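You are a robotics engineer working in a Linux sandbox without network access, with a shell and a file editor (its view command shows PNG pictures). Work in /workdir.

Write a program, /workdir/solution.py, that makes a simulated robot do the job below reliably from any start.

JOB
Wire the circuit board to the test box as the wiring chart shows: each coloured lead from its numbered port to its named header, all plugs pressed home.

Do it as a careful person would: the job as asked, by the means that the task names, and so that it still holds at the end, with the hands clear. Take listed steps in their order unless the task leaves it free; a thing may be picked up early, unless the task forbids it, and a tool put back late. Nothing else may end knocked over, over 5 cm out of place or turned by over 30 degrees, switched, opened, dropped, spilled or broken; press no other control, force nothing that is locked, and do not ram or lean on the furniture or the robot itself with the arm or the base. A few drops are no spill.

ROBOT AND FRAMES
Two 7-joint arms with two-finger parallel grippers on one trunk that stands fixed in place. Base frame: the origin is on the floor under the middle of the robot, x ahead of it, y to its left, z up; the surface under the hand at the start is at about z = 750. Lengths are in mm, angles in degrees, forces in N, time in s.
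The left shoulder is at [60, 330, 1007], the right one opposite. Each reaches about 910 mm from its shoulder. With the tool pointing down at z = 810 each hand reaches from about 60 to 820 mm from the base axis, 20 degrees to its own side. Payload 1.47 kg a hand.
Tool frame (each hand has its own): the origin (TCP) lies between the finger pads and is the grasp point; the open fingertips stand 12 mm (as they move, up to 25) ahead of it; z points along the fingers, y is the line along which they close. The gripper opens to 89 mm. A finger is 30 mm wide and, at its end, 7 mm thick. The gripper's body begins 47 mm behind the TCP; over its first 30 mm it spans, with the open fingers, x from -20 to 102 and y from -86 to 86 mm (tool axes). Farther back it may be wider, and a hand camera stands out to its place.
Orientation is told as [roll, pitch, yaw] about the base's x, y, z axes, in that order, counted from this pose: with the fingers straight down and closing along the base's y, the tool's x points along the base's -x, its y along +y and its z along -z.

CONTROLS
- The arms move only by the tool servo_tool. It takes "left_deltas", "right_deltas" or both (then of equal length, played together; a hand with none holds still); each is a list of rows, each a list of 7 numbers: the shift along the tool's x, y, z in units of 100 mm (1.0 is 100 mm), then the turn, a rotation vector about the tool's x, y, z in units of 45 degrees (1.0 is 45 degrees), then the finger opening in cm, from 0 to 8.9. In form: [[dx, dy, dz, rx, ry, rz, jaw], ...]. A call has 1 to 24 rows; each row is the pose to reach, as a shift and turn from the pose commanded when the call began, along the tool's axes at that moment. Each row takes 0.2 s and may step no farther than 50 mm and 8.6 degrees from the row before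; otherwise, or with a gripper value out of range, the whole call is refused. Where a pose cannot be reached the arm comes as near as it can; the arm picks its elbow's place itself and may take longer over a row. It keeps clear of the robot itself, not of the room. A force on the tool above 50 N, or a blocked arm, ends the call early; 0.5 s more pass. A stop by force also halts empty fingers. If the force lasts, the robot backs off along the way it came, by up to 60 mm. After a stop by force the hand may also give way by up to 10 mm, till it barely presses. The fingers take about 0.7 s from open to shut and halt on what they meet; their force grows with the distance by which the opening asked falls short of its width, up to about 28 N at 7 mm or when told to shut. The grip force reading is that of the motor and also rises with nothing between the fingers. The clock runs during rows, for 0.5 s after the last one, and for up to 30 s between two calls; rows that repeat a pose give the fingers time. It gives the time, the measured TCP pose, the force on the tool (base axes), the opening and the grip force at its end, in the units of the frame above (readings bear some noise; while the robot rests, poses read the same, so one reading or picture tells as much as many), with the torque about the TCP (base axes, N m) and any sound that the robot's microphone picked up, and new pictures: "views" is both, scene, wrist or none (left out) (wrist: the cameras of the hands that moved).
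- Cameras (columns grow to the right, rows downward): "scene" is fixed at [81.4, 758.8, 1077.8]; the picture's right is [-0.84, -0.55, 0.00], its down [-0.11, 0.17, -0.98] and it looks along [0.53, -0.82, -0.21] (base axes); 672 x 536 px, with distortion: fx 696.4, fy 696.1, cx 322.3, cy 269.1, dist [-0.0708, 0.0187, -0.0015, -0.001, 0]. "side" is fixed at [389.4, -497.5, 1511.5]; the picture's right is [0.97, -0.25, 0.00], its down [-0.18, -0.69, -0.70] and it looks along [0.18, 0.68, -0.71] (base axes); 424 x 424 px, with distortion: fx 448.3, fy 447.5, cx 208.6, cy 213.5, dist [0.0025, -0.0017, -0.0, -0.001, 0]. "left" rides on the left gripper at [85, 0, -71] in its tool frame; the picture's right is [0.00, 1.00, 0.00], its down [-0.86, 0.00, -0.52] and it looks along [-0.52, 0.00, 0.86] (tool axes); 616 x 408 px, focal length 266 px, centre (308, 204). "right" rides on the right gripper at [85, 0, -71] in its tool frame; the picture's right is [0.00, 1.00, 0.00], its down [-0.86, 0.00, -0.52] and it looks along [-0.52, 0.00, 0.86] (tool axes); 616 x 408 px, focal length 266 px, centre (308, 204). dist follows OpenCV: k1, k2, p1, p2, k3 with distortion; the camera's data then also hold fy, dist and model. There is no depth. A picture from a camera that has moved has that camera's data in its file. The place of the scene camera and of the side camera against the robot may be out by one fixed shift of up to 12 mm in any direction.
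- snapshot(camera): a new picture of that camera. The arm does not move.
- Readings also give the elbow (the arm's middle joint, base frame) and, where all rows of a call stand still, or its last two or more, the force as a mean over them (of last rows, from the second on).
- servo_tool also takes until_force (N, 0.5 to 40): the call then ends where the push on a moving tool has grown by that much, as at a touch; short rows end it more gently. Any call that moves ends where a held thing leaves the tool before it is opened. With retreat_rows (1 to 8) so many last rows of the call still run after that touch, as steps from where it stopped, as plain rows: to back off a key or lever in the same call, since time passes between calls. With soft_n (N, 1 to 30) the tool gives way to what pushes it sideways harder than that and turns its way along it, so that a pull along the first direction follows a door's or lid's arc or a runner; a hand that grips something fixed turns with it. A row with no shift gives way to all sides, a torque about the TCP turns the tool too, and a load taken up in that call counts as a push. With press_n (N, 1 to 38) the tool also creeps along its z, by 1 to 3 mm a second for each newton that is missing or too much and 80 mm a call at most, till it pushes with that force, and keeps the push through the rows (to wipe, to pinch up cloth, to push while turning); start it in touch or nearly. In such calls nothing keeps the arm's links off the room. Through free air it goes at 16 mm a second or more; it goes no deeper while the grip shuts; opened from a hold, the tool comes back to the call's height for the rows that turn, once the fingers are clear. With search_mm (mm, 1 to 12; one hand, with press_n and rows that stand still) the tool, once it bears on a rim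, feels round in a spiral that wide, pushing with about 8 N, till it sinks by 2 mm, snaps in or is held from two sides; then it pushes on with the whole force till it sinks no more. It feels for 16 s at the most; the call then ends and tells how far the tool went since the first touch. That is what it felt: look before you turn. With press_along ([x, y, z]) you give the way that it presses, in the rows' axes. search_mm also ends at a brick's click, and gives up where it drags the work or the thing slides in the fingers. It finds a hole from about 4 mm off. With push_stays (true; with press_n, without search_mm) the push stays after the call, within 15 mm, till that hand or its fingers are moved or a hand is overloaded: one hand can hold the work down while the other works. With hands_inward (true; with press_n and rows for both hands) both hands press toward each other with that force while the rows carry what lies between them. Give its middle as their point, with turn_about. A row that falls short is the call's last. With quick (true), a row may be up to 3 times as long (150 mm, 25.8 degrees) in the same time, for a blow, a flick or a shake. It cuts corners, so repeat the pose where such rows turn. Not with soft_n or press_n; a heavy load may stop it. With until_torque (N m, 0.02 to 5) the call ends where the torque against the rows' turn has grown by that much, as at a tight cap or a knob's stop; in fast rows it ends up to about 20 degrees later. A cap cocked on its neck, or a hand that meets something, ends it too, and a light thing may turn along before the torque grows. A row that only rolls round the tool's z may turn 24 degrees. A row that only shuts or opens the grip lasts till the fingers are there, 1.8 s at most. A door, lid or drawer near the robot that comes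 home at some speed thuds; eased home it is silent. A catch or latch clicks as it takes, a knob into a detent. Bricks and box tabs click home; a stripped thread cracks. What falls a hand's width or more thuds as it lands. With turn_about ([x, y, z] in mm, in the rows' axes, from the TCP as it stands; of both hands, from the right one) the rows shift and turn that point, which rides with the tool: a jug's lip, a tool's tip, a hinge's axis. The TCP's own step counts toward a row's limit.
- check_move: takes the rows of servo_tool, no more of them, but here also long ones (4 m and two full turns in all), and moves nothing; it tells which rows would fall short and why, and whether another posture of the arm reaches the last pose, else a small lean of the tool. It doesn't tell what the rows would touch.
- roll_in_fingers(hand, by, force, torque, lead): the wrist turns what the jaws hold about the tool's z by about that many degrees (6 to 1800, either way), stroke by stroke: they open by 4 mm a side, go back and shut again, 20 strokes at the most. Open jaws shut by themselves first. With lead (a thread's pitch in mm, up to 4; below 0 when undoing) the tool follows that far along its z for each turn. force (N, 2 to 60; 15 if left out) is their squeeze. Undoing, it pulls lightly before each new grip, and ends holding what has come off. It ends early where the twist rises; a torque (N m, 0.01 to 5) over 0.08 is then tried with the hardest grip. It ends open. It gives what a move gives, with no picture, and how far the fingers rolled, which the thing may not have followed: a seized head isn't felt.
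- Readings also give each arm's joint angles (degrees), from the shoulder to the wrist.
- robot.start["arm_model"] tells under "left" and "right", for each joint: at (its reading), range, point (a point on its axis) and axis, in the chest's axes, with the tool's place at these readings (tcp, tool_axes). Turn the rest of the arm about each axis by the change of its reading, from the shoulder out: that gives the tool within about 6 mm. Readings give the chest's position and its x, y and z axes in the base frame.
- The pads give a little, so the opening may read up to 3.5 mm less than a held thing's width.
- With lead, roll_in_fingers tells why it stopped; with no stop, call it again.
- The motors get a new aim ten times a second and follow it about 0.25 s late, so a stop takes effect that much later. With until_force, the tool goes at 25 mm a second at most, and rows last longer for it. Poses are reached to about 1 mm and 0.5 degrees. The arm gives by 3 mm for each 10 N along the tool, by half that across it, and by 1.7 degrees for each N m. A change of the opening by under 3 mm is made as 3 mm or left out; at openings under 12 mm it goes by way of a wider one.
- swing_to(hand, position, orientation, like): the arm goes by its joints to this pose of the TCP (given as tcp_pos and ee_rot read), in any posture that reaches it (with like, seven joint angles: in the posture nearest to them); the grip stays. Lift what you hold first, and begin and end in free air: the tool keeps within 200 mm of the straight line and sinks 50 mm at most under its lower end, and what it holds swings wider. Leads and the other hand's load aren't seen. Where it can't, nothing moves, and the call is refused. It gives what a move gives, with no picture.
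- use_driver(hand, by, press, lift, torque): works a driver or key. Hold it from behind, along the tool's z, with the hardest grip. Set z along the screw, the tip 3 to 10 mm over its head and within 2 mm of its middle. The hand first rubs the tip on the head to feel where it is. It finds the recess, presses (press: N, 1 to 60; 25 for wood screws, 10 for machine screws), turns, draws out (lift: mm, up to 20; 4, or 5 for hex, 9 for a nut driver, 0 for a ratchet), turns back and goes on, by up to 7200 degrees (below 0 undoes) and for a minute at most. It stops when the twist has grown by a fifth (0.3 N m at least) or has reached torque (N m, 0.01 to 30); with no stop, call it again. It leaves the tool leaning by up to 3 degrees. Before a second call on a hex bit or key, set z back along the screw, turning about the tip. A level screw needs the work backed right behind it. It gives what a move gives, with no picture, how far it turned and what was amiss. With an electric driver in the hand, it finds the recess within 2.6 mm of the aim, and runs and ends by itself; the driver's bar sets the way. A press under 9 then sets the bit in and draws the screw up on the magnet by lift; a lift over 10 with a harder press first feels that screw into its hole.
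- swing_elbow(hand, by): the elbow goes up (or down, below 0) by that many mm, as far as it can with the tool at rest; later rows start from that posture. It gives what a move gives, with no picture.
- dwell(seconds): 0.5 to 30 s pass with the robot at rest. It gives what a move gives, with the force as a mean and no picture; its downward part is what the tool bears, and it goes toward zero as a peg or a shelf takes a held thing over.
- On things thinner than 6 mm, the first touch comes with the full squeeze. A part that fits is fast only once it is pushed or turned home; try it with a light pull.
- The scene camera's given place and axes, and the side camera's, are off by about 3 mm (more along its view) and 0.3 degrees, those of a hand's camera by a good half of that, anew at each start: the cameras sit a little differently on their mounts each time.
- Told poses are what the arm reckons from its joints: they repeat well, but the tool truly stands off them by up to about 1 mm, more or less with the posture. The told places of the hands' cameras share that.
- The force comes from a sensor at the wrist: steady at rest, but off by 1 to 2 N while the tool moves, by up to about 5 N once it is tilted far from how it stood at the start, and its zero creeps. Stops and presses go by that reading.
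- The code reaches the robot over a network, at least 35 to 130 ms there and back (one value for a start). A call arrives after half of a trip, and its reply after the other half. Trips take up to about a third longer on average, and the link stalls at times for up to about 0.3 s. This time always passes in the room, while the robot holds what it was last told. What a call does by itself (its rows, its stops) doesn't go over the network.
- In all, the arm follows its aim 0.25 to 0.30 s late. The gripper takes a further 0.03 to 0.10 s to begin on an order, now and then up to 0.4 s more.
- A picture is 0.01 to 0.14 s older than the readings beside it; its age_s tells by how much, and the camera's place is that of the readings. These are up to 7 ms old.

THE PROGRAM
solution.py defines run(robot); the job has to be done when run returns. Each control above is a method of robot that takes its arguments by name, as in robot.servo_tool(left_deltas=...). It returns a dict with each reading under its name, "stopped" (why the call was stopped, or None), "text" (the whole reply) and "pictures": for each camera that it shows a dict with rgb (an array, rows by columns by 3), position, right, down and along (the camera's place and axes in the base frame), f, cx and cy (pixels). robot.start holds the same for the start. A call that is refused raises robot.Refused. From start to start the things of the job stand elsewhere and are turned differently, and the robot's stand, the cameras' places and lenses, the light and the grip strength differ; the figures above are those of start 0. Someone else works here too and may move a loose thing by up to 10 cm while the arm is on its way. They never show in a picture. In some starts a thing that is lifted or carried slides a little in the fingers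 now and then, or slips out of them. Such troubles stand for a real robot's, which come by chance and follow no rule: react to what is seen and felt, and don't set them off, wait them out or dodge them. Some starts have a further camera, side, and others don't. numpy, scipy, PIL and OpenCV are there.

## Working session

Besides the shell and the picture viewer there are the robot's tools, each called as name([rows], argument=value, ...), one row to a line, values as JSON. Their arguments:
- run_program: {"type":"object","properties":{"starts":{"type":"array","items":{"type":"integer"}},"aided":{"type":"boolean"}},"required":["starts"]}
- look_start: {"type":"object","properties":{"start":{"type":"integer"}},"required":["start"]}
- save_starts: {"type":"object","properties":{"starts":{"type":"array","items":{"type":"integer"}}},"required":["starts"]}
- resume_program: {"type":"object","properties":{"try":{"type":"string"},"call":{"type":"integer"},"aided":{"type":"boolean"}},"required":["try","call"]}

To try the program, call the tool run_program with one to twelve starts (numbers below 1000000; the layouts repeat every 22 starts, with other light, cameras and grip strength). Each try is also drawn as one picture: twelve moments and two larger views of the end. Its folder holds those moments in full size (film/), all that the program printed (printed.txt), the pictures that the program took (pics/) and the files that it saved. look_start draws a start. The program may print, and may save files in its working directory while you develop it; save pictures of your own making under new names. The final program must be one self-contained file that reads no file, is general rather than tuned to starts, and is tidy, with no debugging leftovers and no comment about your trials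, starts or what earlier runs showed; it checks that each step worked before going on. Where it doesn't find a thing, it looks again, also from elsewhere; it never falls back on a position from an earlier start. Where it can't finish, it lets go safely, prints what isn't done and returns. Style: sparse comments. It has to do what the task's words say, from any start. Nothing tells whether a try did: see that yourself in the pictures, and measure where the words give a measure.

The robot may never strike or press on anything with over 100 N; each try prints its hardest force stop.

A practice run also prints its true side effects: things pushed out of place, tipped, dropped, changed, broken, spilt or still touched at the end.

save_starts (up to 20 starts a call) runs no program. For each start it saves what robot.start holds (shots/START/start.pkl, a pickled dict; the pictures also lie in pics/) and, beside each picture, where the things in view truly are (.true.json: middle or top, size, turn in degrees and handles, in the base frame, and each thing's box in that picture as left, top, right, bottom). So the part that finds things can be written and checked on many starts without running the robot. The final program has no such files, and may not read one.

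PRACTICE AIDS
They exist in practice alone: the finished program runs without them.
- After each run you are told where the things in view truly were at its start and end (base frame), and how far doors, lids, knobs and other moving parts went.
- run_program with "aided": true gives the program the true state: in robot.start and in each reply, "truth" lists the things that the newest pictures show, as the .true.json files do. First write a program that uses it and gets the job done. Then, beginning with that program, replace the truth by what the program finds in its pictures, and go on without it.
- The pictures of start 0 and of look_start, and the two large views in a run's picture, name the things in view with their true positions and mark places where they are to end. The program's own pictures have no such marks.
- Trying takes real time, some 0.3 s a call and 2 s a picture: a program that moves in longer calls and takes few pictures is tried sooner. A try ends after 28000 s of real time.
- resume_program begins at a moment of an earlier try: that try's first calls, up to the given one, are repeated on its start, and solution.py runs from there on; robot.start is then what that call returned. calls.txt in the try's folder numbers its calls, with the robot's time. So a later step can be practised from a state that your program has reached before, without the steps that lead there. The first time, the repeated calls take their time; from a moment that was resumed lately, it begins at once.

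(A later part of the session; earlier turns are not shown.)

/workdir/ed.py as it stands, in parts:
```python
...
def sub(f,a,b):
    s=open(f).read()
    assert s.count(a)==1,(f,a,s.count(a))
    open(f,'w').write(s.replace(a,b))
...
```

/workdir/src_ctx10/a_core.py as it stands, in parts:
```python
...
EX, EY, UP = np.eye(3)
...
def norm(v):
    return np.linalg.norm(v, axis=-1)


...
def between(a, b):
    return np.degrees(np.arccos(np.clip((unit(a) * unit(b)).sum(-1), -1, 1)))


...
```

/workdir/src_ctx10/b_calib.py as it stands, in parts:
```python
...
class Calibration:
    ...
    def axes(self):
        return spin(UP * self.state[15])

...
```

```bash
cd /workdir && ls && wc -l src/*.py && grep -n "def as_seated" -A45 src/e_scene.py
```

```text
__pycache__
ba.pkl
build.py
cv.py
dev.py
e11.py
e12.py
ed.py
hv.py
lg.py
lib.py
mont.py
mp.py
old
pics
pv.py
runs
shots
sm.py
sol_dev_backup.py
solution.py
spy.py
src
src_ctx10
src_ctx3
src_ctx4
src_ctx5
src_ctx7
src_ctx8
src_ctx9
start0
t1.py
t10.py
t11.py
t12.py
t13.py
t14.py
t15.py
t2.py
t20.py
t21.py
t22.py
t23.py
t24.py
t25.py
t26.py
t27.py
t28.py
t29.py
t3.py
t30.py
t31.py
t32.py
t33.py
t34.py
t35.py
t36.py
t37.py
t38.py
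t39.py
t4.py
t40.py
t41.py
t42.py
t43.py
t44.py
t45.py
t46.py
t47.py
t48.py
t49.py
t5.py
t50.py
t51.py
t52.py
t53.py
t54.py
t55.py
t56.py
t57.py
t58.py
t59.py
t6.py
t60.py
t61.py
t62.py
t63.py
t7.py
t8.py
t9.py
v
why.py
x1.py
x2.py
x3.py
x4.py
x5.py
x6.py
x7.py
x8.py
x9.py
xr.py
   179 src/a_core.py
   212 src/b_calib.py
   241 src/c_rig.py
   169 src/d_colour.py
   533 src/e_scene.py
   647 src/f_plan.py
   610 src/g_act.py
  2591 total
416:def as_seated(seen, socket):
417-    """The plug in its socket; its doubt tells how far it seems to lean or stand proud."""
418-    plug = seated_plug(socket)
419-    offset = seen.pos - plug.pos + UP * 0.5 * socket.is_port
420-    plug.doubt = offset[2] + norm(offset[:2]) + between(seen.axes[:, 2], -UP) / 8 if seen.fit > 0.45 else 2.2
421-    return plug
422-
423-
424-def fit_seated(views, socket):
425-    """The pose of the plug in this socket, upright or leaning on the rim."""
426-    plug = seated_plug(socket)
427-    patches = Patches(views, socket.colour, plug.pos)
428-    if patches.count < 2:
429-        return plug
430-    leans = np.array([0 * EX, EX, -EX, EY, -EY]) * 0.19
431-    axes = plug.axes @ spin(leans)
432-    pos = socket.mouth - axes[:, :, 2] * BODY + UP * norm(leans)[:, None] * 7
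433-    pos, axes, sharpness = patches.polish(pos, axes, (2, 1.6, 1.2, 1.2))
434-    gain, fit = patches.rate(pos, axes)
435-    k = ((gain + 5 * sharpness) / patches.weights.sum() - 2 * between(axes[:, :, 2], -UP)).argmax()
436-    return Plug(socket.colour, pos[k], axes[k], fit[k])
437-
438-
439-def find_plugs(views, colour, points, seated, pressed):
440-    """Both plugs of a lead, as far as they show; seated sockets should hold one, pressed ones once did."""
441-    plugs = []
442-    for socket in seated:
443-        seen = fit_seated(views, socket)
444-        log('   seated?', socket.name, seen.pos - seated_plug(socket).pos, between(seen.axes[:, 2], -UP), seen.fit)  # dev
445-        if seen.fit > -0.2 and (seen.fit < 0.3 or is_seated(seen, socket)):
446-            plugs.append(as_seated(seen, socket))
447-    loose = []
448-    for plug in plugs:
449-        points = points[plug.distance(points) > 4]
450-    for seed in lumps(points, 4 - len(plugs)) if len(plugs) < 2 else ():
451-        if any(plug.distance(seed) < 3 for plug in loose):
452-            continue
453-        plug = fit_plug(views, colour, seed)
454-        if plug and plug.fit > 0.35 and plug.gain > 90:
455-            loose.append(plug)
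456-    for plug in sorted(loose, key=lambda p: -p.gain * p.fit):
457-        if len(plugs) < 2 and all(norm(plug.pos - other.pos) > 11 for other in plugs):
458-            plugs.append(next((as_seated(plug, s) for s in pressed if s.colour == colour and is_seated(plug, s)), plug))
459-    return plugs
460-
461-
```

```bash
cd /workdir && grep -n "def next_step" -A70 src/g_act.py; cat t63.py
```

```text
572:    def next_step(self):
573-        """The next plug to wire; once all are in, the next one to press again; or None."""
574-        if len(self.seated) < len(SOCKETS):
575-            return self.planner.best()
576-        limits = (1.9, 2.8, 4.0, np.inf)
577-        proud = [plug for plug in self.scene.plugs
578-                 if np.mean(self.proud[plug.socket]) > limits[self.firmed.count(plug.socket)]]
579-        log('proud', {s.name: np.round(v, 1).tolist() for s, v in self.proud.items() if max(v) > 1})  # dev
580-        return max(filter(None, map(self.planner.firming, proud)), key=lambda step: step.cost, default=None)
581-
582-    def work(self):
583-        """Survey, take one step, and so on until several surveys leave nothing to do."""
584-        lost, idle = True, 0
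585-        for count in range(MAX_STEPS):
586-            try:
587-                if lost and not self.find_fixture():
588-                    return
589-                lost = not self.survey(SURVEYS[count % 2])
590-                if lost:
591-                    continue
592-                step = self.next_step()
593-                log('STEP', count, describe(step), np.sort([o.cost for o in getattr(self.planner, 'options', [])])[:8])  # dev
594-                idle = 0 if step else idle + 1
595-                if idle > (1 if len(self.seated) == len(SOCKETS) else 3):
596-                    return
597-                if step:
598-                    self.perform(step)
599-            except self.troubles:
600-                log('SETBACK', why())  # dev
601-                with contextlib.suppress(*self.troubles):
602-                    self.recover()
603-
604-
605-def run(robot):
606-    job = Job(robot)
607-    job.work()
608-    job.park(*HANDS)
609-    missing = [f'{COLOURS[socket.colour]} plug in {socket.name}' for socket in SOCKETS if socket not in job.seated]
610-    print('Not done: ' + ', '.join(missing) if missing else 'All six leads are wired and pressed home.')
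import lg,re,sys,numpy as np,collections
np.set_printoptions(precision=1,suppress=True,linewidth=200)
E=[]
for b in sys.argv[1:]:
  for run in lg.rn(b):
    H=collections.defaultdict(list);F=collections.Counter()
    for n,l in lg.lines(run):
        m=re.match(r'seated\? (.*) \[(.*)\] (\S+) (\S+)',l)
        if m: H[m[1]].append([*map(float,m[2].split()),float(m[3]),float(m[4])])
        if 'FIRM' in l: F[l.split('FIRM ')[1].split()[0].replace('port','port ')]+=1
    for k,v in H.items():
        v=np.array(v[-2:]);z=v[:,2]+0.5*k.startswith('port');rest=np.hypot(v[:,0],v[:,1])+v[:,3]/8
        d=lambda w:np.where(v[:,4]>0.45,w*z+rest,2.2).mean()
        E.append((d(1.7),d(1),z.mean(),F[k],run[-11:],k,v.tolist()))
print(len(E),np.histogram([e[0] for e in E],np.arange(-1,4,.25))[0])
for e in sorted(E,key=lambda e:-e[0])[:40]: print(np.round(e[:3],2).tolist(),*e[3:])
```

```bash
cd /workdir && export OMP_NUM_THREADS=1 OPENBLAS_NUM_THREADS=1 && python t63.py 21 22 23 | cut -c1-220; sed -n 380,572p src/g_act.py
```

```text
288 [ 0  0  5 16 30 40 47 51 32 20 12 11 14  1  0  5  2  1  0]
[4.3, 3.64, 0.95] 1 021_start88 port 1 [[1.3, 0.5, -0.1, 4.93, 0.54], [1.2, 1.5, 1.0, 11.54, 0.73]]
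[3.4, 2.49, 1.3] 1 023_start95 SERIAL [[-0.7, 0.3, 1.1, 3.22, 0.71], [-0.9, 0.4, 1.5, 1.78, 0.7]]
[3.13, 2.15, 1.4] 0 021_start84 port 2 [[0.0, 0.6, 0.5, 2.66, 0.84], [-0.2, 0.2, 1.3, 2.34, 0.82]]
[3.1, 2.3, 1.15] 0 021_start83 port 6 [[-0.6, -0.6, 0.3, 3.74, 0.91], [-0.5, -0.4, 1.0, 2.67, 0.89]]
[2.99, 2.43, 0.8] 1 023_start95 port 3 [[0.1, -1.2, 0.4, 4.49, 0.57], [-0.1, -0.8, 0.2, 5.55, 0.49]]
[2.98, 2.59, 0.55] 2 021_start82 USB [[-0.8, -1.1, 0.6, 5.34, 0.81], [-0.9, -1.1, 0.5, 5.1, 0.81]]
[2.91, 2.24, 0.95] 0 021_start82 port 6 [[-0.3, -0.4, 0.3, 3.36, 0.83], [-1.0, 0.5, 0.6, 4.39, 0.84]]
[2.84, 2.49, 0.5] 1 021_start83 FAN [[1.3, -0.3, 0.3, 4.66, 0.76], [1.5, -0.5, 0.7, 3.82, 0.78]]
[2.79, 2.3, 0.7] 0 021_start86 port 6 [[-1.0, 0.5, 0.6, 5.35, 0.88], [-0.8, -0.1, -0.2, 4.78, 0.87]]
[2.44, 1.88, 0.8] 0 023_start97 POWER [[-0.1, 0.7, 0.7, 2.05, 0.92], [-0.3, 0.8, 0.9, 2.72, 0.92]]
[2.25, 1.93, 0.45] 0 021_start81 port 4 [[1.0, 0.1, -0.5, 3.88, 0.65], [1.1, -0.3, 0.4, 2.7, 0.68]]
[2.25, 1.83, 0.6] 0 021_start83 port 4 [[0.9, 0.2, -0.1, 2.36, 0.75], [1.0, 0.0, 0.3, 1.9, 0.64]]
[2.23, 1.74, 0.7] 0 023_start95 port 5 [[-0.8, -0.3, 0.2, 1.92, 0.91], [-0.6, -0.3, 0.2, 2.56, 0.83]]
[2.2, 2.2, -0.15] 1 021_start85 FAN [[-0.1, 0.8, 0.0, 1.61, 0.44], [-0.0, 1.2, -0.3, 2.77, 0.38]]
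[2.2, 2.2, -0.75] 1 021_start86 FAN [[-0.5, 0.6, -0.8, 1.38, 0.45], [-0.7, 0.1, -0.7, 0.67, 0.4]]
[2.2, 2.2, 0.2] 1 023_start92 FAN [[-0.4, -0.5, 0.4, 2.18, 0.42], [-0.2, -0.0, -0.0, 1.93, 0.43]]
[2.2, 2.2, 0.1] 1 023_start94 FAN [[-0.2, 0.3, 0.1, 2.74, 0.42], [-0.2, 0.1, 0.1, 1.02, 0.36]]
[2.2, 2.2, 0.3] 1 23_start101 FAN [[-0.4, 0.6, 0.3, 2.5, 0.34], [-0.1, 0.7, 0.3, 0.99, 0.35]]
[2.17, 1.85, 0.45] 0 023_start99 port 3 [[-0.8, 0.2, -0.1, 3.51, 0.67], [-1.0, 0.2, -0.0, 4.19, 0.72]]
[2.11, 1.8, 0.45] 1 23_start101 USB [[-0.9, -0.5, 0.4, 1.31, 0.76], [-0.8, 0.1, 0.5, 5.53, 0.8]]
[2.11, 1.73, 0.55] 0 23_start100 port 2 [[-0.7, 0.3, -0.1, 3.96, 0.82], [-0.6, 0.2, 0.2, 3.69, 0.8]]
[2.09, 1.39, 1.0] 0 023_start93 port 4 [[-0.2, -0.1, 0.2, 1.53, 0.76], [0.0, -0.2, 0.8, 1.33, 0.74]]
[2.03, 1.72, 0.45] 0 023_start98 USB [[-0.6, -0.9, 0.4, 2.72, 0.83], [0.2, -0.6, 0.5, 3.84, 0.83]]
[2.01, 1.73, 0.4] 0 021_start88 SERIAL [[-0.1, 0.6, 0.4, 4.98, 0.69], [0.1, 1.3, 0.4, 1.02, 0.78]]
[1.96, 1.43, 0.75] 0 023_start98 port 3 [[0.5, -0.3, 0.4, 1.07, 0.51], [0.2, -0.3, 0.1, 2.33, 0.69]]
[1.94, 1.59, 0.5] 0 021_start90 USB [[-0.5, 0.5, 0.8, 2.13, 0.76], [-1.1, 0.0, 0.2, 0.89, 0.64]]
[1.91, 1.39, 0.75] 0 23_start102 PANEL [[-0.1, -0.1, 0.7, 3.81, 0.87], [-0.0, 0.3, 0.8, 2.87, 0.86]]
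[1.87, 1.52, 0.5] 0 021_start90 port 4 [[0.7, -0.0, 0.1, 1.37, 0.69], [1.0, -0.1, -0.1, 1.24, 0.56]]
[1.86, 1.41, 0.65] 0 023_start96 FAN [[0.4, 0.4, 0.5, 2.78, 0.62], [0.3, 0.2, 0.8, 1.9, 0.59]]
[1.82, 1.51, 0.45] 0 023_start99 port 5 [[-0.4, -0.5, 0.2, 2.32, 0.87], [-0.5, -0.7, -0.3, 2.61, 0.92]]
[1.8, 1.48, 0.45] 0 021_start89 port 1 [[-0.3, -0.3, -0.3, 3.63, 0.73], [-0.5, -0.6, 0.2, 3.23, 0.78]]
[1.79, 1.44, 0.5] 1 021_start83 USB [[0.6, 0.2, 0.6, 3.47, 0.83], [0.2, 0.3, 0.4, 3.64, 0.81]]
[1.79, 1.37, 0.6] 0 021_start89 CPU [[-0.2, -0.2, 0.4, 2.74, 0.6], [-0.5, -0.6, 0.8, 1.08, 0.6]]
[1.77, 1.31, 0.65] 0 021_start84 port 4 [[-0.4, -0.2, 0.4, 1.66, 0.7], [-0.4, 0.1, -0.1, 2.1, 0.63]]
[1.77, 1.35, 0.6] 0 023_start95 USB [[-0.4, 0.4, 0.6, 1.76, 0.86], [-0.5, 0.2, 0.6, 1.39, 0.85]]
[1.74, 1.25, 0.7] 2 23_start101 PANEL [[-0.4, 0.2, 0.5, 0.67, 0.84], [-0.2, -0.3, 0.9, 1.72, 0.82]]
[1.7, 1.56, 0.2] 3 021_start89 PANEL [[-0.1, -1.0, 0.4, 1.49, 0.92], [0.0, -1.1, 0.0, 3.37, 0.9]]
[1.7, 1.28, 0.6] 0 021_start85 POWER [[-0.8, 0.1, 0.2, 1.09, 0.8], [-0.1, -0.1, 1.0, 2.14, 0.84]]
[1.68, 1.5, 0.25] 1 023_start94 USB [[-0.4, -0.8, 0.4, 2.14, 0.81], [-0.8, -0.7, 0.1, 2.23, 0.83]]
[1.61, 1.19, 0.6] 0 021_start80 FAN [[0.2, 0.3, 0.7, 2.29, 0.6], [0.2, 0.2, 0.5, 2.02, 0.63]]
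        gaps = box_distance(carried(cloud.reshape(-1, 3), inverse(other)), gripper_boxes(30)[8:]).reshape(len(p), -1)
        cramped = (gaps.min(1) < 50) | (GROUND.room(cloud, (4,))[:, 0] < 50)
        cost = np.where(cramped, np.inf, cost) + self.rig.reach_cost(hand, p, R)
        cords = self.scene.cords_near(place, 400)[0]
        cost += np.sqrt(cords_within(cords, (p + R[:, :, 2] * 40, R), IDLE_JAW)) * 0.5
        cost += norm(rotvec(R @ self.rig.pose(hand)[1].T)) * 0.3
        best = []
        while len(best) < 2 and np.isfinite(cost.min()):
            best.append(poses[cost.argmin()])
            cost += 1.5 * (np.abs(R[:, :, 1] @ best[0][1][:, 1]) < 0.7)
            cost[between(R[:, :, 2], best[0][1][:, 2]) < 30] = np.inf
        return best

    def watch(self, hand, poses):
        views = []
        self.rig.jaw[hand] = IDLE_JAW
        for pose in poses:
            stops = [pose] if norm(self.rig.pose(hand)[0] - pose[0]) < 30 else self.way(hand, pose)
            self.go({hand: stops, OTHER[hand]: [self.rig.pose(OTHER[hand])]}, hold=1, look=True)
            views.append(self.look(hand))
        return views

    def insert(self, target):
        """Bring the load over its socket, measure it there and press it home."""
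        load, blocked = self.load, False
        hand, watcher = load.hand, OTHER[load.hand]
        log('seat', hand, target.socket.name, 'tool', chain(target.pose, load.grip.single())[1][:, ::2].T.round(2).tolist())  # dev
        for attempt in range(4):
            self.transport(chain((target.pos + UP * (NOSE + 20), target.axes), load.grip.single()))
            if self.rig.opening(hand) > load.grip.width[0] + 0.65 and self.setbacks.tries(load.plug) < 8:
                raise Setback('the plug does not lie flat between the pads')
            poses = self.watch_poses(watcher, target.socket.mouth + UP * 20)
            views = self.watch(watcher, poses[:2 if attempt else 1])
            views.insert(0, self.look(hand))
            before = load.grip
            self.measure(views)
            cost = self.planner.seat_cost(hand, load.plug, load.grip, target, load.hang, least_area=45)[0]
            log('  area', load.grip.area, 'angle', load.grip.angle(), 'cost', cost)  # dev
            if not np.isfinite(cost):
                break
            if between(before.axes[0, :, 2], load.grip.axes[0, :, 2]) > 12 and attempt < 3:
                continue
            goal = self.as_told(views[0], chain(target.pose, load.grip.single()))
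            if attempt:
                self.sweep(goal, target, blocked)
            outcome = self.press(goal, PROBES if attempt else PROBES[:7])
            blocked = outcome == 'blocked'
            if outcome == 'home':
                self.pressed.add(target.socket)
                self.seated.append(target.socket)
                self.setbacks.forget(target.colour)
                self.let_go(hand, load.grip.width[0] + 7)
                return
        self.park(watcher)

    def sweep(self, goal, target, blocked):
        """Wipe the nose across the socket's mouth where a cord lies over it."""
        cords = self.scene.cords_near(target.socket.mouth, 30)[0] - target.socket.mouth
        cords = cords[(norm(cords[:, :2]) < 18) & (cords[:, 2] > -2)]
        if len(cords) < 3 and not blocked:
            return
        across = target.axes[:, 0]
        if len(cords) >= 3:
            across = np.r_[np.linalg.eigh(np.cov(cords[:, :2].T))[1][:, 0], 0]
            across *= np.sign(cords.mean(0) @ across) or 1
        p, R = goal
        log('  sweep', across)  # dev
        for side, height in ((-16, 12), (-16, 2.2), (16, 2.2), (0, 2.2)):
            self.rig.move(self.load.hand, (p + across * side + UP * (NOSE + height), R), until_force=4.0)

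    def press(self, goal, probes):
        """Feel the nose into the mouth and push it home; gives 'home', 'blocked' or 'missed'."""
        rig, hand, (p, R) = self.rig, self.load.hand, goal
        sideways, opening = frame(R[:, 1], UP)[:, :2], rig.opening(hand)
        for offset in probes:
            spot = p + sideways @ offset
            above = spot + UP * (NOSE + 3), R
            rig.move(hand, above, step=15, hold=2, until_force=5.0)
            if not self.is_at(hand, above, 0.9):
                rig.move(hand, above, step=15, hold=1, until_force=5.0)
            if abs(rig.opening(hand) - opening) > 1.5:
                return 'missed'
            if not self.is_at(hand, above, 3):
                return 'blocked'
            free = rig.force(hand)
            rig.move(hand, (spot + UP * 3, R), step=1.5, until_force=3.0)
            self.trail = []  # dev
            home = self.push(goal, free)
            height = rig.pose(hand)[0][2] - p[2]
            log('  probe', offset, (rig.pose(hand)[0] - p)[:2] @ sideways[:2], *self.trail, f'{height:.1f}', free, rig.opening(hand))  # dev
            for _ in range(4):
                if (rig.force(hand) - free)[2] > 3:
                    rig.bear(hand, R, free + UP)
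            if home:
                return 'home'
            rig.move(hand, (np.r_[rig.pose(hand)[0][:2], max(p[2] + NOSE, rig.pose(hand)[0][2]) + 3], R))
            if not NOSE - 2.5 < height < NOSE + 2:
                return 'blocked' if height > NOSE else 'missed'
        return 'missed'

    def push(self, goal, free):
        """Push harder for as long as the plug sinks straight, lightly until its nose is in; tells whether it snaps."""
        rig, hand, (p, R) = self.rig, self.load.hand, goal
        start = rig.pose(hand)[0] - p
        lowest, stalled, force = start[2], 0, 3
        self.trail.append(f'{lowest:.1f}')  # dev
        if norm((rig.force(hand) - free)[:2]) > 4:
            return False
        while stalled < 2 and force < 27:
            force = min(force + 4, 27 if lowest < NOSE - 1.2 else 15)
            rig.bear(hand, R, free + UP * force)
            here = rig.pose(hand)[0] - p
            self.trail.append(f'{here[2]:.1f}@{(rig.force(hand) - free)[2]:.0f}/{norm((rig.force(hand) - free)[:2]):.0f}' + 'SNAP' * rig.heard('snap'))  # dev
            if rig.heard('snap', 'click'):
                rig.bear(hand, R, free + UP * max(force, 18))
                return True
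            if here[2] < -3.5 or norm((here - start)[:2]) > 4:
                break
            lowest, stalled = (here[2], 0) if here[2] < lowest - 0.3 else (lowest, stalled + 1)
        return False

    def let_go(self, hand, opening):
        """Open the fingers and draw them out above the cords, stepping away from any that hold them."""
        rig = self.rig
        rig.move(hand, jaw=opening, hold=2)
        if self.load and self.load.hand == hand:
            self.load = None
        free, (p, R) = rig.force(hand), shifted(rig.pose(hand), -UP * 70)
        stops = [(p, R), (p + unit(UP - R[:, 2]) * max(70, 170 - p[2]), R)]
        for way in (EX, -EX, EY, -EY, EX, -EX):
            stops[-1] = rig.within_reach(hand, stops[-1])
            stopped = rig.move(hand, *stops, until_force=4.0)
            log('  let go', stopped, rig.force(hand) - free, rig.pose(hand)[0], rig.pose(hand)[0] - stops[-1][0])  # dev
            if not stopped and (self.load or self.is_at(hand, stops[-1], 25)):
                return
            here, pull = rig.pose(hand), (rig.force(hand) - free) @ R * [1, 1, 0]
            if stopped and 'force' in stopped:
                aside = R @ unit(pull + way) * 22
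                back = shifted(here, UP * min(10, norm(here[0] - p - R[:, 2] * 70)))
                rig.move(hand, back, (back[0] + aside, R), until_force=4.0)
                stops = [(stop + aside, R) for stop, _ in stops]
            elif not self.load:
                self.park(OTHER[hand])
            if (stops[0][0] - here[0]) @ R[:, 2] > 0:
                stops = stops[-1:]

    def deliver(self, way):
        """Hand the load over as often as its grip calls for, and seat it."""
        for _ in range(5):
            load = self.load
            self.spread()
            costs = self.planner.ways(load.hand, load.plug, load.grip, load.hang)
            way = min(costs, key=lambda name: costs[name][0] - 2 * (name == way) + 6 * (name == 'shift' != way))
            log('way', way, {k: round(float(v[0]), 1) for k, v in costs.items()})  # dev
            if way == 'shift':
                break
            if way == 'direct':
                grip = load.grip
                self.insert(self.planner.seats(load.hand, load.plug, load.grip, load.hang)[0].plug)
                if not self.load:
                    return
                if norm(load.grip.pos - grip.pos)[0] < 4:
                    break
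            else:
                self.hand_over(way == 'pass')
            way = None
        raise Setback('the plug was not seated')

    def recover(self):
        """Leave both hands empty and clear."""
        rig = self.rig
        holder = self.load and self.load.hand
        for hand in HANDS:
            if hand != holder and not self.is_at(hand, self.rest(hand), 20):
                self.let_go(hand, max(rig.opening(hand) + 10, 20))
                if holder:
                    self.park(hand)
        if holder and rig.opening(holder) > 0.3:
            self.lay_down()
        elif holder:
            self.let_go(holder, IDLE_JAW)

    def perform(self, step):
        self.setbacks.steps.append(step)
        if isinstance(step, Tug):
            self.tug(step)
        elif isinstance(step, Firming):
            self.firm(step)
        else:
            self.pick(step)
            self.deliver(step.way)

    def next_step(self):
```

```bash
cd /workdir && export OMP_NUM_THREADS=1 OPENBLAS_NUM_THREADS=1 && cp -r src src_ctx11 && python - <<'E'
from ed import *
sub(S,"""    plug.doubt = offset[2] + norm(offset[:2]) + between(seen.axes[:, 2], -UP) / 8 if seen.fit > 0.45 else 2.2
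""","""    lean = between(seen.axes[:, 2], -UP)
    plug.doubt = 1.7 * offset[2] + norm(offset[:2]) + lean / 8 if seen.fit > 0.45 else 2.2
""") if False else None
E
cat ed.py; cat build.py; grep -n "doubt" src/*.py
```

```text
R='/workdir/src/c_rig.py';G='/workdir/src/g_act.py';F='/workdir/src/f_plan.py';S='/workdir/src/e_scene.py';A='/workdir/src/a_core.py';D='/workdir/src/d_colour.py';B='/workdir/src/b_calib.py'
def sub(f,a,b):
    s=open(f).read()
    assert s.count(a)==1,(f,a,s.count(a))
    open(f,'w').write(s.replace(a,b))
def btw(f,a,b,new):
    s=open(f).read();assert s.count(a)==1,(a,s.count(a));i=s.index(a);j=s.index(b,i) if b else len(s)
    open(f,'w').write(s[:i]+new+s[j:])
import glob,sys,re
def source(extra=(),final=False):
    s='\n\n'.join(open(f).read().rstrip('\n')+'\n' for f in sorted(glob.glob('/workdir/src/*.py'))+list(extra))
    if final: return ''.join(l for l in s.splitlines(True) if not l.rstrip().endswith('# dev'))
    return s+'\n\n'+open('/workdir/spy.py').read()
if __name__=='__main__':
    a=sys.argv[1:]
    open('/workdir/solution.py','w').write(source([x for x in a if x!='final'],'final' in a))
src/e_scene.py:122:    doubt: float = 0.0
src/e_scene.py:338:    """The plug pose near seed that explains the views best; doubt tells how near an unlike pose comes."""
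src/e_scene.py:417:    """The plug in its socket; its doubt tells how far it seems to lean or stand proud."""
src/e_scene.py:420:    plug.doubt = offset[2] + norm(offset[:2]) + between(seen.axes[:, 2], -UP) / 8 if seen.fit > 0.45 else 2.2
src/f_plan.py:389:        cost = cost + ramp((plug.doubt - 0.75) * 5) * 2 + ramp((0.7 - plug.fit) * 4) * 2
src/g_act.py:132:        self.proud = {plug.socket: [*self.proud.get(plug.socket, [])[-1:], plug.doubt]
```

```bash
cd /workdir && export OMP_NUM_THREADS=1 OPENBLAS_NUM_THREADS=1 && python - <<'E'
from ed import *
sub(S,"""    plug.doubt = offset[2] + norm(offset[:2]) + between(seen.axes[:, 2], -UP) / 8 if seen.fit > 0.45 else 2.2
""","""    lean = between(seen.axes[:, 2], -UP)
    plug.doubt = 1.7 * offset[2] + norm(offset[:2]) + lean / 8 if seen.fit > 0.45 else 2.2
""")
sub(G,"limits = (1.9, 2.8, 4.0, np.inf)","limits = (2.1, 2.8, 3.3, np.inf)")
E
python build.py final && python -m py_compile solution.py && wc -l solution.py && awk 'length>120{print FILENAME": "FNR": "length}' solution.py; grep -n "log(\|keep(\|trail\|# dev\|open(\|why()\|describe(\|pickle\|print(" solution.py; grep -n "#" solution.py | head -60; python -m pyflakes solution.py 2>&1 | head
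```

```text
2565 solution.py
1586:        """Stops that lift a loose lead clear of the others and trail its far end down into its lane; or none."""
2565:    print('Not done: ' + ', '.join(missing) if missing else 'All six leads are wired and pressed home.')
25:# The wiring chart: port 1 to 6, in this order.
32:# A plug's own axes: x through its thickness, y along its width, z towards the nose; origin mid-body.
35:# The fixture's own frame: origin on the table under the board's middle, x towards the test box.
39:# Where a lead's second plug waits on the open table, its cord running straight out from the header.
1989:# Camera places for a survey of the left half (x, y, z, pitch, roll); the right half mirrors them.
1992:# Where the nose feels for the mouth, round the place that the cameras give (tool x and y).
1995:# Pulls (N) at which successive attempts to move a lead stop.
python3.13: No module named pyflakes
```

```bash
cd /workdir && sed -n 1,420p solution.py
```

```text
"""Wire the board to the test box: find each loose plug, pick it, hand it over if it lies flat, press it home."""
import contextlib
import copy
import functools
import itertools
import math
from dataclasses import dataclass

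import cv2
import numpy as np
from scipy.sparse import csgraph, csr_matrix
from scipy.spatial import cKDTree
from scipy.spatial.transform import Rotation

cv2.setNumThreads(1)

HANDS = ('left', 'right')
OTHER = {'left': 'right', 'right': 'left'}
SIDE = {'left': 1, 'right': -1}
EX, EY, UP = np.eye(3)
DOWN_POSE = np.diag([-1.0, 1.0, -1.0])
CAM_POS = np.array([85.0, 0.0, -71.0])
TABLE_Z = 750.0

# The wiring chart: port 1 to 6, in this order.
CHART = (('blue', 'FAN'), ('red', 'POWER'), ('green', 'USB'),
         ('white', 'SERIAL'), ('yellow', 'CPU'), ('orange', 'PANEL'))
COLOURS = tuple(colour for colour, _ in CHART)
WHITE = COLOURS.index('white')
WIDTH = (16.0, 24.0, 16.0, 16.0, 24.0, 16.0)

# A plug's own axes: x through its thickness, y along its width, z towards the nose; origin mid-body.
THICK, BODY, NOSE, RELIEF, CORD = 12.0, 11.0, 8.0, 7.0, 1.6

# The fixture's own frame: origin on the table under the board's middle, x towards the test box.
HEADERS = {'FAN': (12, 78, 0), 'POWER': (57, -45, 1), 'USB': (-56, -5, 1),
           'SERIAL': (-56, 55, 1), 'CPU': (57, 40, 1), 'PANEL': (-33, -75, 0)}
TABLE_EDGE, CHART_FOOT, CHART_LEAN = -142.0, 226.0, 0.45
# Where a lead's second plug waits on the open table, its cord running straight out from the header.
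WAITING = {'SERIAL': (10, 285), 'FAN': (70, 285), 'CPU': (135, 275),
           'USB': (-5, -270), 'PANEL': (60, -285), 'POWER': (130, -285)}
LANES = np.array([[*WAITING[name], 6.0] for _, name in CHART])


@dataclass(eq=False)
class Socket:
    name: str
    colour: int
    mouth: np.ndarray
    wide: np.ndarray
    is_port: bool

    def box(self):
        half = np.where(self.wide[:2] > 0, WIDTH[self.colour] / 2 - 0.7, 5.3)
        return [*(self.mouth[:2] - half), self.mouth[2] - 11, *(self.mouth[:2] + half), self.mouth[2]]


PORTS = [Socket(f'port {c + 1}', c, np.array([164.0, 105 - 42 * c, 56]), EY, True) for c in range(6)]
PINS = [Socket(name, c, np.array([*HEADERS[name][:2], 26.6]), np.eye(3)[HEADERS[name][2]], False)
        for c, (_, name) in enumerate(CHART)]
SOCKETS = PORTS + PINS


def fixture_parts():
    parts = [('plate', [-100, -185, 0, 200, 185, 8]), ('board', [-75, -95, 14, 75, 95, 15.6]),
             ('box', [111.5, -134, 8, 190.5, 134, 45.5]), ('sink', [-26, -35, 15.6, 20, 11, 33]),
             ('label', [-71, -70, 15.6, -56, -35, 15.7])]
    parts += [('port' if s.is_port else 'header', s.box()) for s in SOCKETS]
    for x, y in itertools.product((-48, -12, 28, 64, 104, 140), (155, -155)):
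        half = 13.8 if x < 0 else 9.8
        parts.append(('holder', [x - 7.8, y - half, 8, x + 7.8, y + half, 21]))
    parts += [('can', [-26.3, 25.7, 15.6, -1.7, 32.3, 27]), ('can', [-12.3, -59.3, 15.6, 21.3, -52.7, 27])]
    return [kind for kind, _ in parts], np.array([box for _, box in parts], float).reshape(-1, 2, 3)


PART_KINDS, PART_BOXES = fixture_parts()
CORNERS = np.array(list(itertools.product((0, 1), repeat=3)))


def unit(v):
    v = np.asarray(v, float)
    return v / (np.linalg.norm(v, axis=-1, keepdims=True) + 1e-12)


def norm(v):
    return np.linalg.norm(v, axis=-1)


def spin(rotvec):
    return Rotation.from_rotvec(rotvec).as_matrix()


def turn(axis, degrees):
    return spin(unit(axis) * math.radians(degrees))


def rotvec(R):
    return Rotation.from_matrix(R).as_rotvec()


def between(a, b):
    return np.degrees(np.arccos(np.clip((unit(a) * unit(b)).sum(-1), -1, 1)))


def swing(a, b):
    """The least rotation that takes direction a to direction b."""
    return spin(unit(np.cross(a, b)) * np.radians(between(a, b))[..., None])


def frame(y, z):
    z = unit(z)
    x = unit(np.cross(y, z))
    return np.stack(np.broadcast_arrays(x, np.cross(z, x), z), -1)


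def skew(v):
    return np.cross(np.eye(3), np.asarray(v, float)[..., None, :])


def chain(a, b):
    """Pose b, given in the frame of pose a, in the frame that a is given in."""
    return a[0] + (a[1] @ b[0][..., None])[..., 0], a[1] @ b[1]


def inverse(pose):
    back = np.swapaxes(pose[1], -1, -2)
    return -(back @ pose[0][..., None])[..., 0], back


def carried(points, pose):
    return points @ np.swapaxes(pose[1], -1, -2) + pose[0][..., None, :]


def shifted(pose, offset):
    return pose[0] + pose[1] @ np.asarray(offset, float), pose[1]


def ramp(value):
    return np.clip(value, 0, 1)


def corners(box):
    return np.take_along_axis(np.asarray(box, float), CORNERS, 0)


def tool_pose(yaw, pitch=0.0):
    return turn(UP, yaw) @ turn(EY, pitch) @ DOWN_POSE


def fingertip(opening):
    return math.sqrt(55 ** 2 - (opening / 2 - 8.935) ** 2) - 30.04


def gripper_boxes(opening):
    """Pads, backings, knuckles and links of both fingers, then body, cable box, camera, bracket and wrist."""
    tip, w = fingertip(opening), opening / 2
    finger = [(15, w, w + 7, tip - 38, tip), (8, w + 7, w + 13, tip - 45, tip - 10),
              (12, w + 1, w + 22, tip - 58, tip - 38), (12, 12, max(58, w + 42), -62, tip - 58)]
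    boxes = [[-x, min(s * y0, s * y1), z0, x, max(s * y0, s * y1), z1]
             for x, y0, y1, z0, z1 in finger for s in (1, -1)]
    boxes += [[-30, -50, -150, 30, 50, -47], [-55, -17, -125, -30, 17, -80], [70, -16, -100, 106, 16, -60],
              [30, -8, -125, 75, 8, -85], [-45, -45, -260, 45, 45, -150]]
    return np.array(boxes, float).reshape(-1, 2, 3)


def box_distance(points, boxes):
    """Signed distance from each point to each box (last axis)."""
    gap = np.abs(points[..., None, :] - boxes.mean(1)) - (boxes[:, 1] - boxes[:, 0]) / 2
    return norm(np.maximum(gap, 0)) + np.minimum(gap.max(-1), 0)


def sample(image, uv):
    shape = uv.shape[:-1]
    flat = uv.reshape(-1, 2).astype(np.float32)
    count = len(flat)
    flat = np.concatenate([flat, np.zeros((1024 - count % 1024, 2), np.float32)]).reshape(-1, 1024, 2)
    out = cv2.remap(image, flat, None, cv2.INTER_LINEAR, borderMode=cv2.BORDER_REPLICATE)
    return out.reshape(-1, *image.shape[2:])[:count].reshape(*shape, *image.shape[2:])


class View:
    """A hand camera's picture; pos and axes are in the fixture's frame once it is registered."""

    def __init__(self, picture, hand, reading):
        self.hand = hand
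        self.rgb = np.asarray(picture['rgb'])
        self.f = float(picture['f'])
        self.centre = np.array([picture['cx'], picture['cy']]) - 0.5
        self.told_pos = np.array(picture['position'], float)
        self.told_axes = spin(rotvec(np.stack([picture[k] for k in ('right', 'down', 'along')], 1)))
        self.pos, self.axes = self.told_pos, self.told_axes
        self.reading = {k: v for k, v in reading.items() if k.startswith(HANDS)}
        self.grippers, self.limbs = {}, []
        self.labels, self.evidence, self.share = None, {}, 0.0

    @property
    def tool(self):
        return self.grippers[self.hand][:2]

    def project(self, points):
        local = (points - self.pos) @ self.axes
        return local[..., :2] / np.maximum(local[..., 2:], 1.0) * self.f + self.centre

    def depth_of(self, points):
        return (points - self.pos) @ self.axes[:, 2]

    def robot_mask(self):
        mask = np.zeros(self.rgb.shape[:2], np.uint8)
        solids = [corners(box + [[-1.5], [1.5]]) @ R.T + p
                  for hand, (p, R, opening) in self.grippers.items()
                  for box in gripper_boxes(opening)[:9 if hand == self.hand else None]]
        for solid in solids + self.limbs:
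            depth = self.depth_of(solid) - 12
            i, j = np.nonzero((depth[:, None] > 0) & (depth < 0))
            cuts = solid[i] + (solid[j] - solid[i]) * (depth[i] / (depth[i] - depth[j]))[:, None]
            ahead = np.concatenate([solid[depth > 0], cuts])
            if len(ahead) > 2:
                cv2.fillConvexPoly(mask, cv2.convexHull(self.project(ahead).round().astype(np.int32)), 1)
        return mask


def edge_samples():
    """Points on the edges of the fixture's dark and bright parts, each with its two faces' normals."""
    rows = []
    for kind, box in zip(PART_KINDS, PART_BOXES):
        if kind not in ('board', 'port', 'holder', 'header'):
            continue
        middle, half = box.mean(0), (box[1] - box[0]) / 2
        for axis, s1, s2 in itertools.product(range(3), (1, -1), (1, -1)):
            along, n1, n2 = np.roll(np.eye(3), -axis, 0) * [[1], [s1], [s2]]
            if kind == 'header' and (n1 + n2)[2] <= 0:
                continue
            count = max(2, int(half[axis] / (4 if kind == 'board' else 2)))
            for t in np.linspace(-1, 1, count + 2)[1:-1]:
                rows.append([middle + half * (along * t + n1 + n2), along, n1, n2,
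                             [1 if kind == 'header' else -1] * 3])
    return np.array(rows).transpose(1, 0, 2)


FIXTURE_EDGES = edge_samples()


def outline(view, points, along, n1, n2):
    """Which edge points lie on their part's outline, their pixels, and the outward normals there."""
    to_camera = view.pos - points
    seen = ((to_camera * n1).sum(-1) > 0) != ((to_camera * n2).sum(-1) > 0)
    uv = view.project(points)
    normal = unit((view.project(points + along * 0.2) - uv)[..., ::-1] * [1, -1])
    normal *= np.sign(((view.project(points + (n1 + n2) * 0.2) - uv) * normal).sum(-1, keepdims=True))
    return seen & (view.depth_of(points) > 20), uv, normal


def pixel_gradient(view, points, normal):
    """How far a pixel moves along the normal when its point moves (per mm, in the fixture's axes)."""
    local = (points - view.pos) @ view.axes
    slope = -(normal * local[..., :2]).sum(-1, keepdims=True) / local[..., 2:]
    return (np.concatenate([normal, slope], -1) * view.f / local[..., 2:]) @ view.axes.T


def fixture_guesses(views):
    """Match the dark board and the white box from above; gives likely (x, y, yaw) in the base frame."""
    cell = 4.0
    xs, ys = np.arange(0, 1050, cell), np.arange(-800, 800, cell)
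    layers = []
    for z in (15.0, 45.0):
        grid = np.stack(np.broadcast_arrays(xs[:, None], ys, TABLE_Z + z), -1)
        total, weight = np.zeros((2, *grid.shape[:2]), np.float32)
        for view in views:
            grey = cv2.GaussianBlur(view.rgb.min(2).astype(np.float32), (0, 0), 1)
            free = np.pad(1.0 - view.robot_mask()[1:-1, 1:-1], 1).astype(np.float32)
            uv = view.project(grid)
            ok = sample(free, uv) * (view.depth_of(grid) > 50)
            total += ok * np.clip(sample(grey, uv) / np.median(grey[free > 0]) - 1, -0.5, 0.3)
            weight += ok
        layers.append(total / np.maximum(weight, 1))
    reach = np.arange(-54, 55) * cell
    guesses = []
    for yaw in np.radians(np.arange(-90, 91, 3)):
        x = reach[:, None] * math.cos(yaw) + reach * math.sin(yaw)
        y = reach * math.cos(yaw) - reach[:, None] * math.sin(yaw)
        score = 1
        for layer, box, sign in zip(layers, PART_BOXES[1:3], (-1, 1)):
            inset = np.minimum.reduce([x - box[0, 0], box[1, 0] - x, y - box[0, 1], box[1, 1] - y])
            inner, ring = (inset > 0) & (inset < 20), (inset <= 0) & (inset > -16)
            kernel = sign * (inner / inner.sum() - ring / ring.sum())
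            score = score * np.maximum(cv2.filter2D(layer, -1, kernel.astype(np.float32)), 0)
        i, j = np.unravel_index(score.argmax(), score.shape)
        guesses.append((-score[i, j], xs[i], ys[j], yaw))
    return [guess[1:] for guess in sorted(guesses)[:10]]


def calibrate(views):
    """The calibration that fits these pictures best, or None where they don't show the fixture."""
    for view in views:
        Calibration().place(view)
    best, best_share = None, 0.55
    for guess in fixture_guesses(views):
        trial = Calibration()
        trial.state[12:] = guess[0], guess[1], TABLE_Z, guess[2]
        shares = sorted(trial.register(view, (8, 6, 4, 3, 2, 1.5)) for view in views)
        share = np.mean(shares[-2:])
        if share > best_share:
            best, best_share = trial, share
    return best


class Calibration:
    """Kalman filter over the fixture's place and both hand cameras' mounts, fed by the fixture's edges."""
    ARM_NOISE = np.array([0.5] * 3 + [0.002] * 3) ** 2

    def __init__(self):
        self.state = np.zeros(16)
        self.cov = np.diag(np.array(([2, 2, 3] + [0.004] * 3) * 2 + [8, 8, 0.3, 0.04]) ** 2)

    def axes(self):
        return spin(UP * self.state[15])

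    def to_fixture(self, p, R=np.eye(3)):
        F = self.axes()
        return (p - self.state[12:15]) @ F, F.T @ R

    def to_base(self, p, R=np.eye(3)):
        F = self.axes()
        return p @ F.T + self.state[12:15], F @ R

    def mount(self, hand):
        return self.state[6 * HANDS.index(hand):][:6]

    def place(self, view):
        mount = self.mount(view.hand)
        view.pos, view.axes = self.to_fixture(view.told_pos + view.told_axes @ mount[:3],
                                              view.told_axes @ spin(mount[3:]))
        for hand in HANDS:
            view.grippers[hand] = (*self.to_fixture(*told_pose(view.reading, hand)),
                                   view.reading[hand + '_gripper_width'])
        p, R, _ = view.grippers[OTHER[view.hand]]
        elbow = self.to_fixture(np.array(view.reading[OTHER[view.hand] + '_elbow']))[0]
        cube = (CORNERS - 0.5) * 110
        view.limbs = [np.concatenate([cube + p - R[:, 2] * 250, cube + elbow])]

    def register(self, view, ranges=(3, 2, 1.5)):
        """Set the view's pose from the edges that it shows; gives the share of edges that fit."""
        self.place(view)
        pos, axes = view.pos, view.axes
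        A = np.zeros((6, 16))
        first = 6 * HANDS.index(view.hand)
        A[:3, first:first + 3] = A[3:, first + 3:first + 6] = axes
        A[:3, 12:15] = -self.axes().T
        A[:, 15] = -np.r_[np.cross(UP, pos), UP]
        prior = A @ self.cov @ A.T + np.diag(self.ARM_NOISE)
        stiff = np.linalg.inv(prior)
        rgb = view.rgb.astype(np.float32)
        grey = rgb.mean(2)
        bad = ((rgb.max(2) - rgb.min(2) > 70) | (view.robot_mask() > 0)).astype(np.uint8)
        bad[[0, -1]] = bad[:, [0, -1]] = 1
        bad = cv2.dilate(bad, np.ones((5, 5), np.uint8))
        delta, share, info = np.zeros(6), 0.0, stiff
        for reach in ranges:
            seen, uv, normal = outline(view, *FIXTURE_EDGES[:4])
            seen &= sample(bad, uv) == 0
            if seen.sum() < 12:
                self.place(view)
                return 0.0
            points, sign, uv, normal = FIXTURE_EDGES[0][seen], FIXTURE_EDGES[4][seen, :1], uv[seen], normal[seen]
            steps = np.arange(-reach - 0.75, reach + 0.76, 0.25)
            profile = sample(grey, uv[:, None] + normal[:, None] * steps[:, None]) * sign
            slope = profile[:, :-6] - profile[:, 6:]
            peak = slope.argmax(1)
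            ok = (slope.max(1) > 15) & (peak > 0) & (peak < slope.shape[1] - 1)
            gradient = pixel_gradient(view, points, normal)[ok]
            J = -np.concatenate([gradient, np.cross(points[ok] - view.pos, gradient)], 1)
            miss = steps[peak[ok] + 3] + J @ delta
            for _ in range(4):
                weight = 1 / (1 + ((miss - J @ delta) / (reach / 3.5)) ** 2) / 0.9 ** 2
                info = J.T @ (J * weight[:, None]) + stiff
                delta = np.linalg.solve(info, J.T @ (weight * miss))
            view.pos, view.axes = pos + delta[:3], spin(delta[3:]) @ axes
            share = (np.abs(miss - J @ delta) < 0.7).sum() / seen.sum()
        if share < 0.3:
            self.place(view)
            return share
        p, R, opening = view.grippers[view.hand]
        view.grippers[view.hand] = (*chain((view.pos, view.axes), chain(inverse((pos, axes)), (p, R))), opening)
        gain = self.cov @ A.T @ stiff
        self.state += gain @ delta
        self.cov -= gain @ (prior - np.linalg.inv(info)) @ gain.T
        return share


def told_pose(reading, hand):
    R = Rotation.from_euler('xyz', reading[hand + '_ee_rot'], degrees=True).as_matrix() @ DOWN_POSE
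    return np.array(reading[hand + '_tcp_pos'], float), R


HAND_SPHERES = np.array([[0, 0, 0, 28], [0, 0, -60, 55], [0, 0, -115, 55], [0, 0, -170, 52], [88, 0, -82, 32]])


class Arm:
    """Batched kinematics of one arm in the base frame."""

    def __init__(self, model, chest):
        self.at = np.radians(model['at'])
        self.low, self.high = np.radians(model['range']).T
        self.points = np.array(model['point']) + chest
        self.joints = unit(model['axis'])
        self.tcp = np.array(model['tcp']) + chest
        self.tool = spin(rotvec(np.array(model['tool_axes']).T))
        self.cross = skew(self.joints)

    def forward(self, q):
        R, shift = np.tile(np.eye(3), (len(q), 1, 1)), np.zeros((len(q), 3))
        points, axes = np.empty((2, len(q), 7, 3))
        for j, K in enumerate(self.cross):
            points[:, j], axes[:, j] = R @ self.points[j] + shift, R @ self.joints[j]
            d = (q[:, j] - self.at[j])[:, None, None]
            R = R @ (np.eye(3) + np.sin(d) * K + (1 - np.cos(d)) * (K @ K))
            shift = points[:, j] - R @ self.points[j]
        return R @ self.tcp + shift, R @ self.tool, points, axes

    def solve(self, q, p, R, rounds=14):
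```

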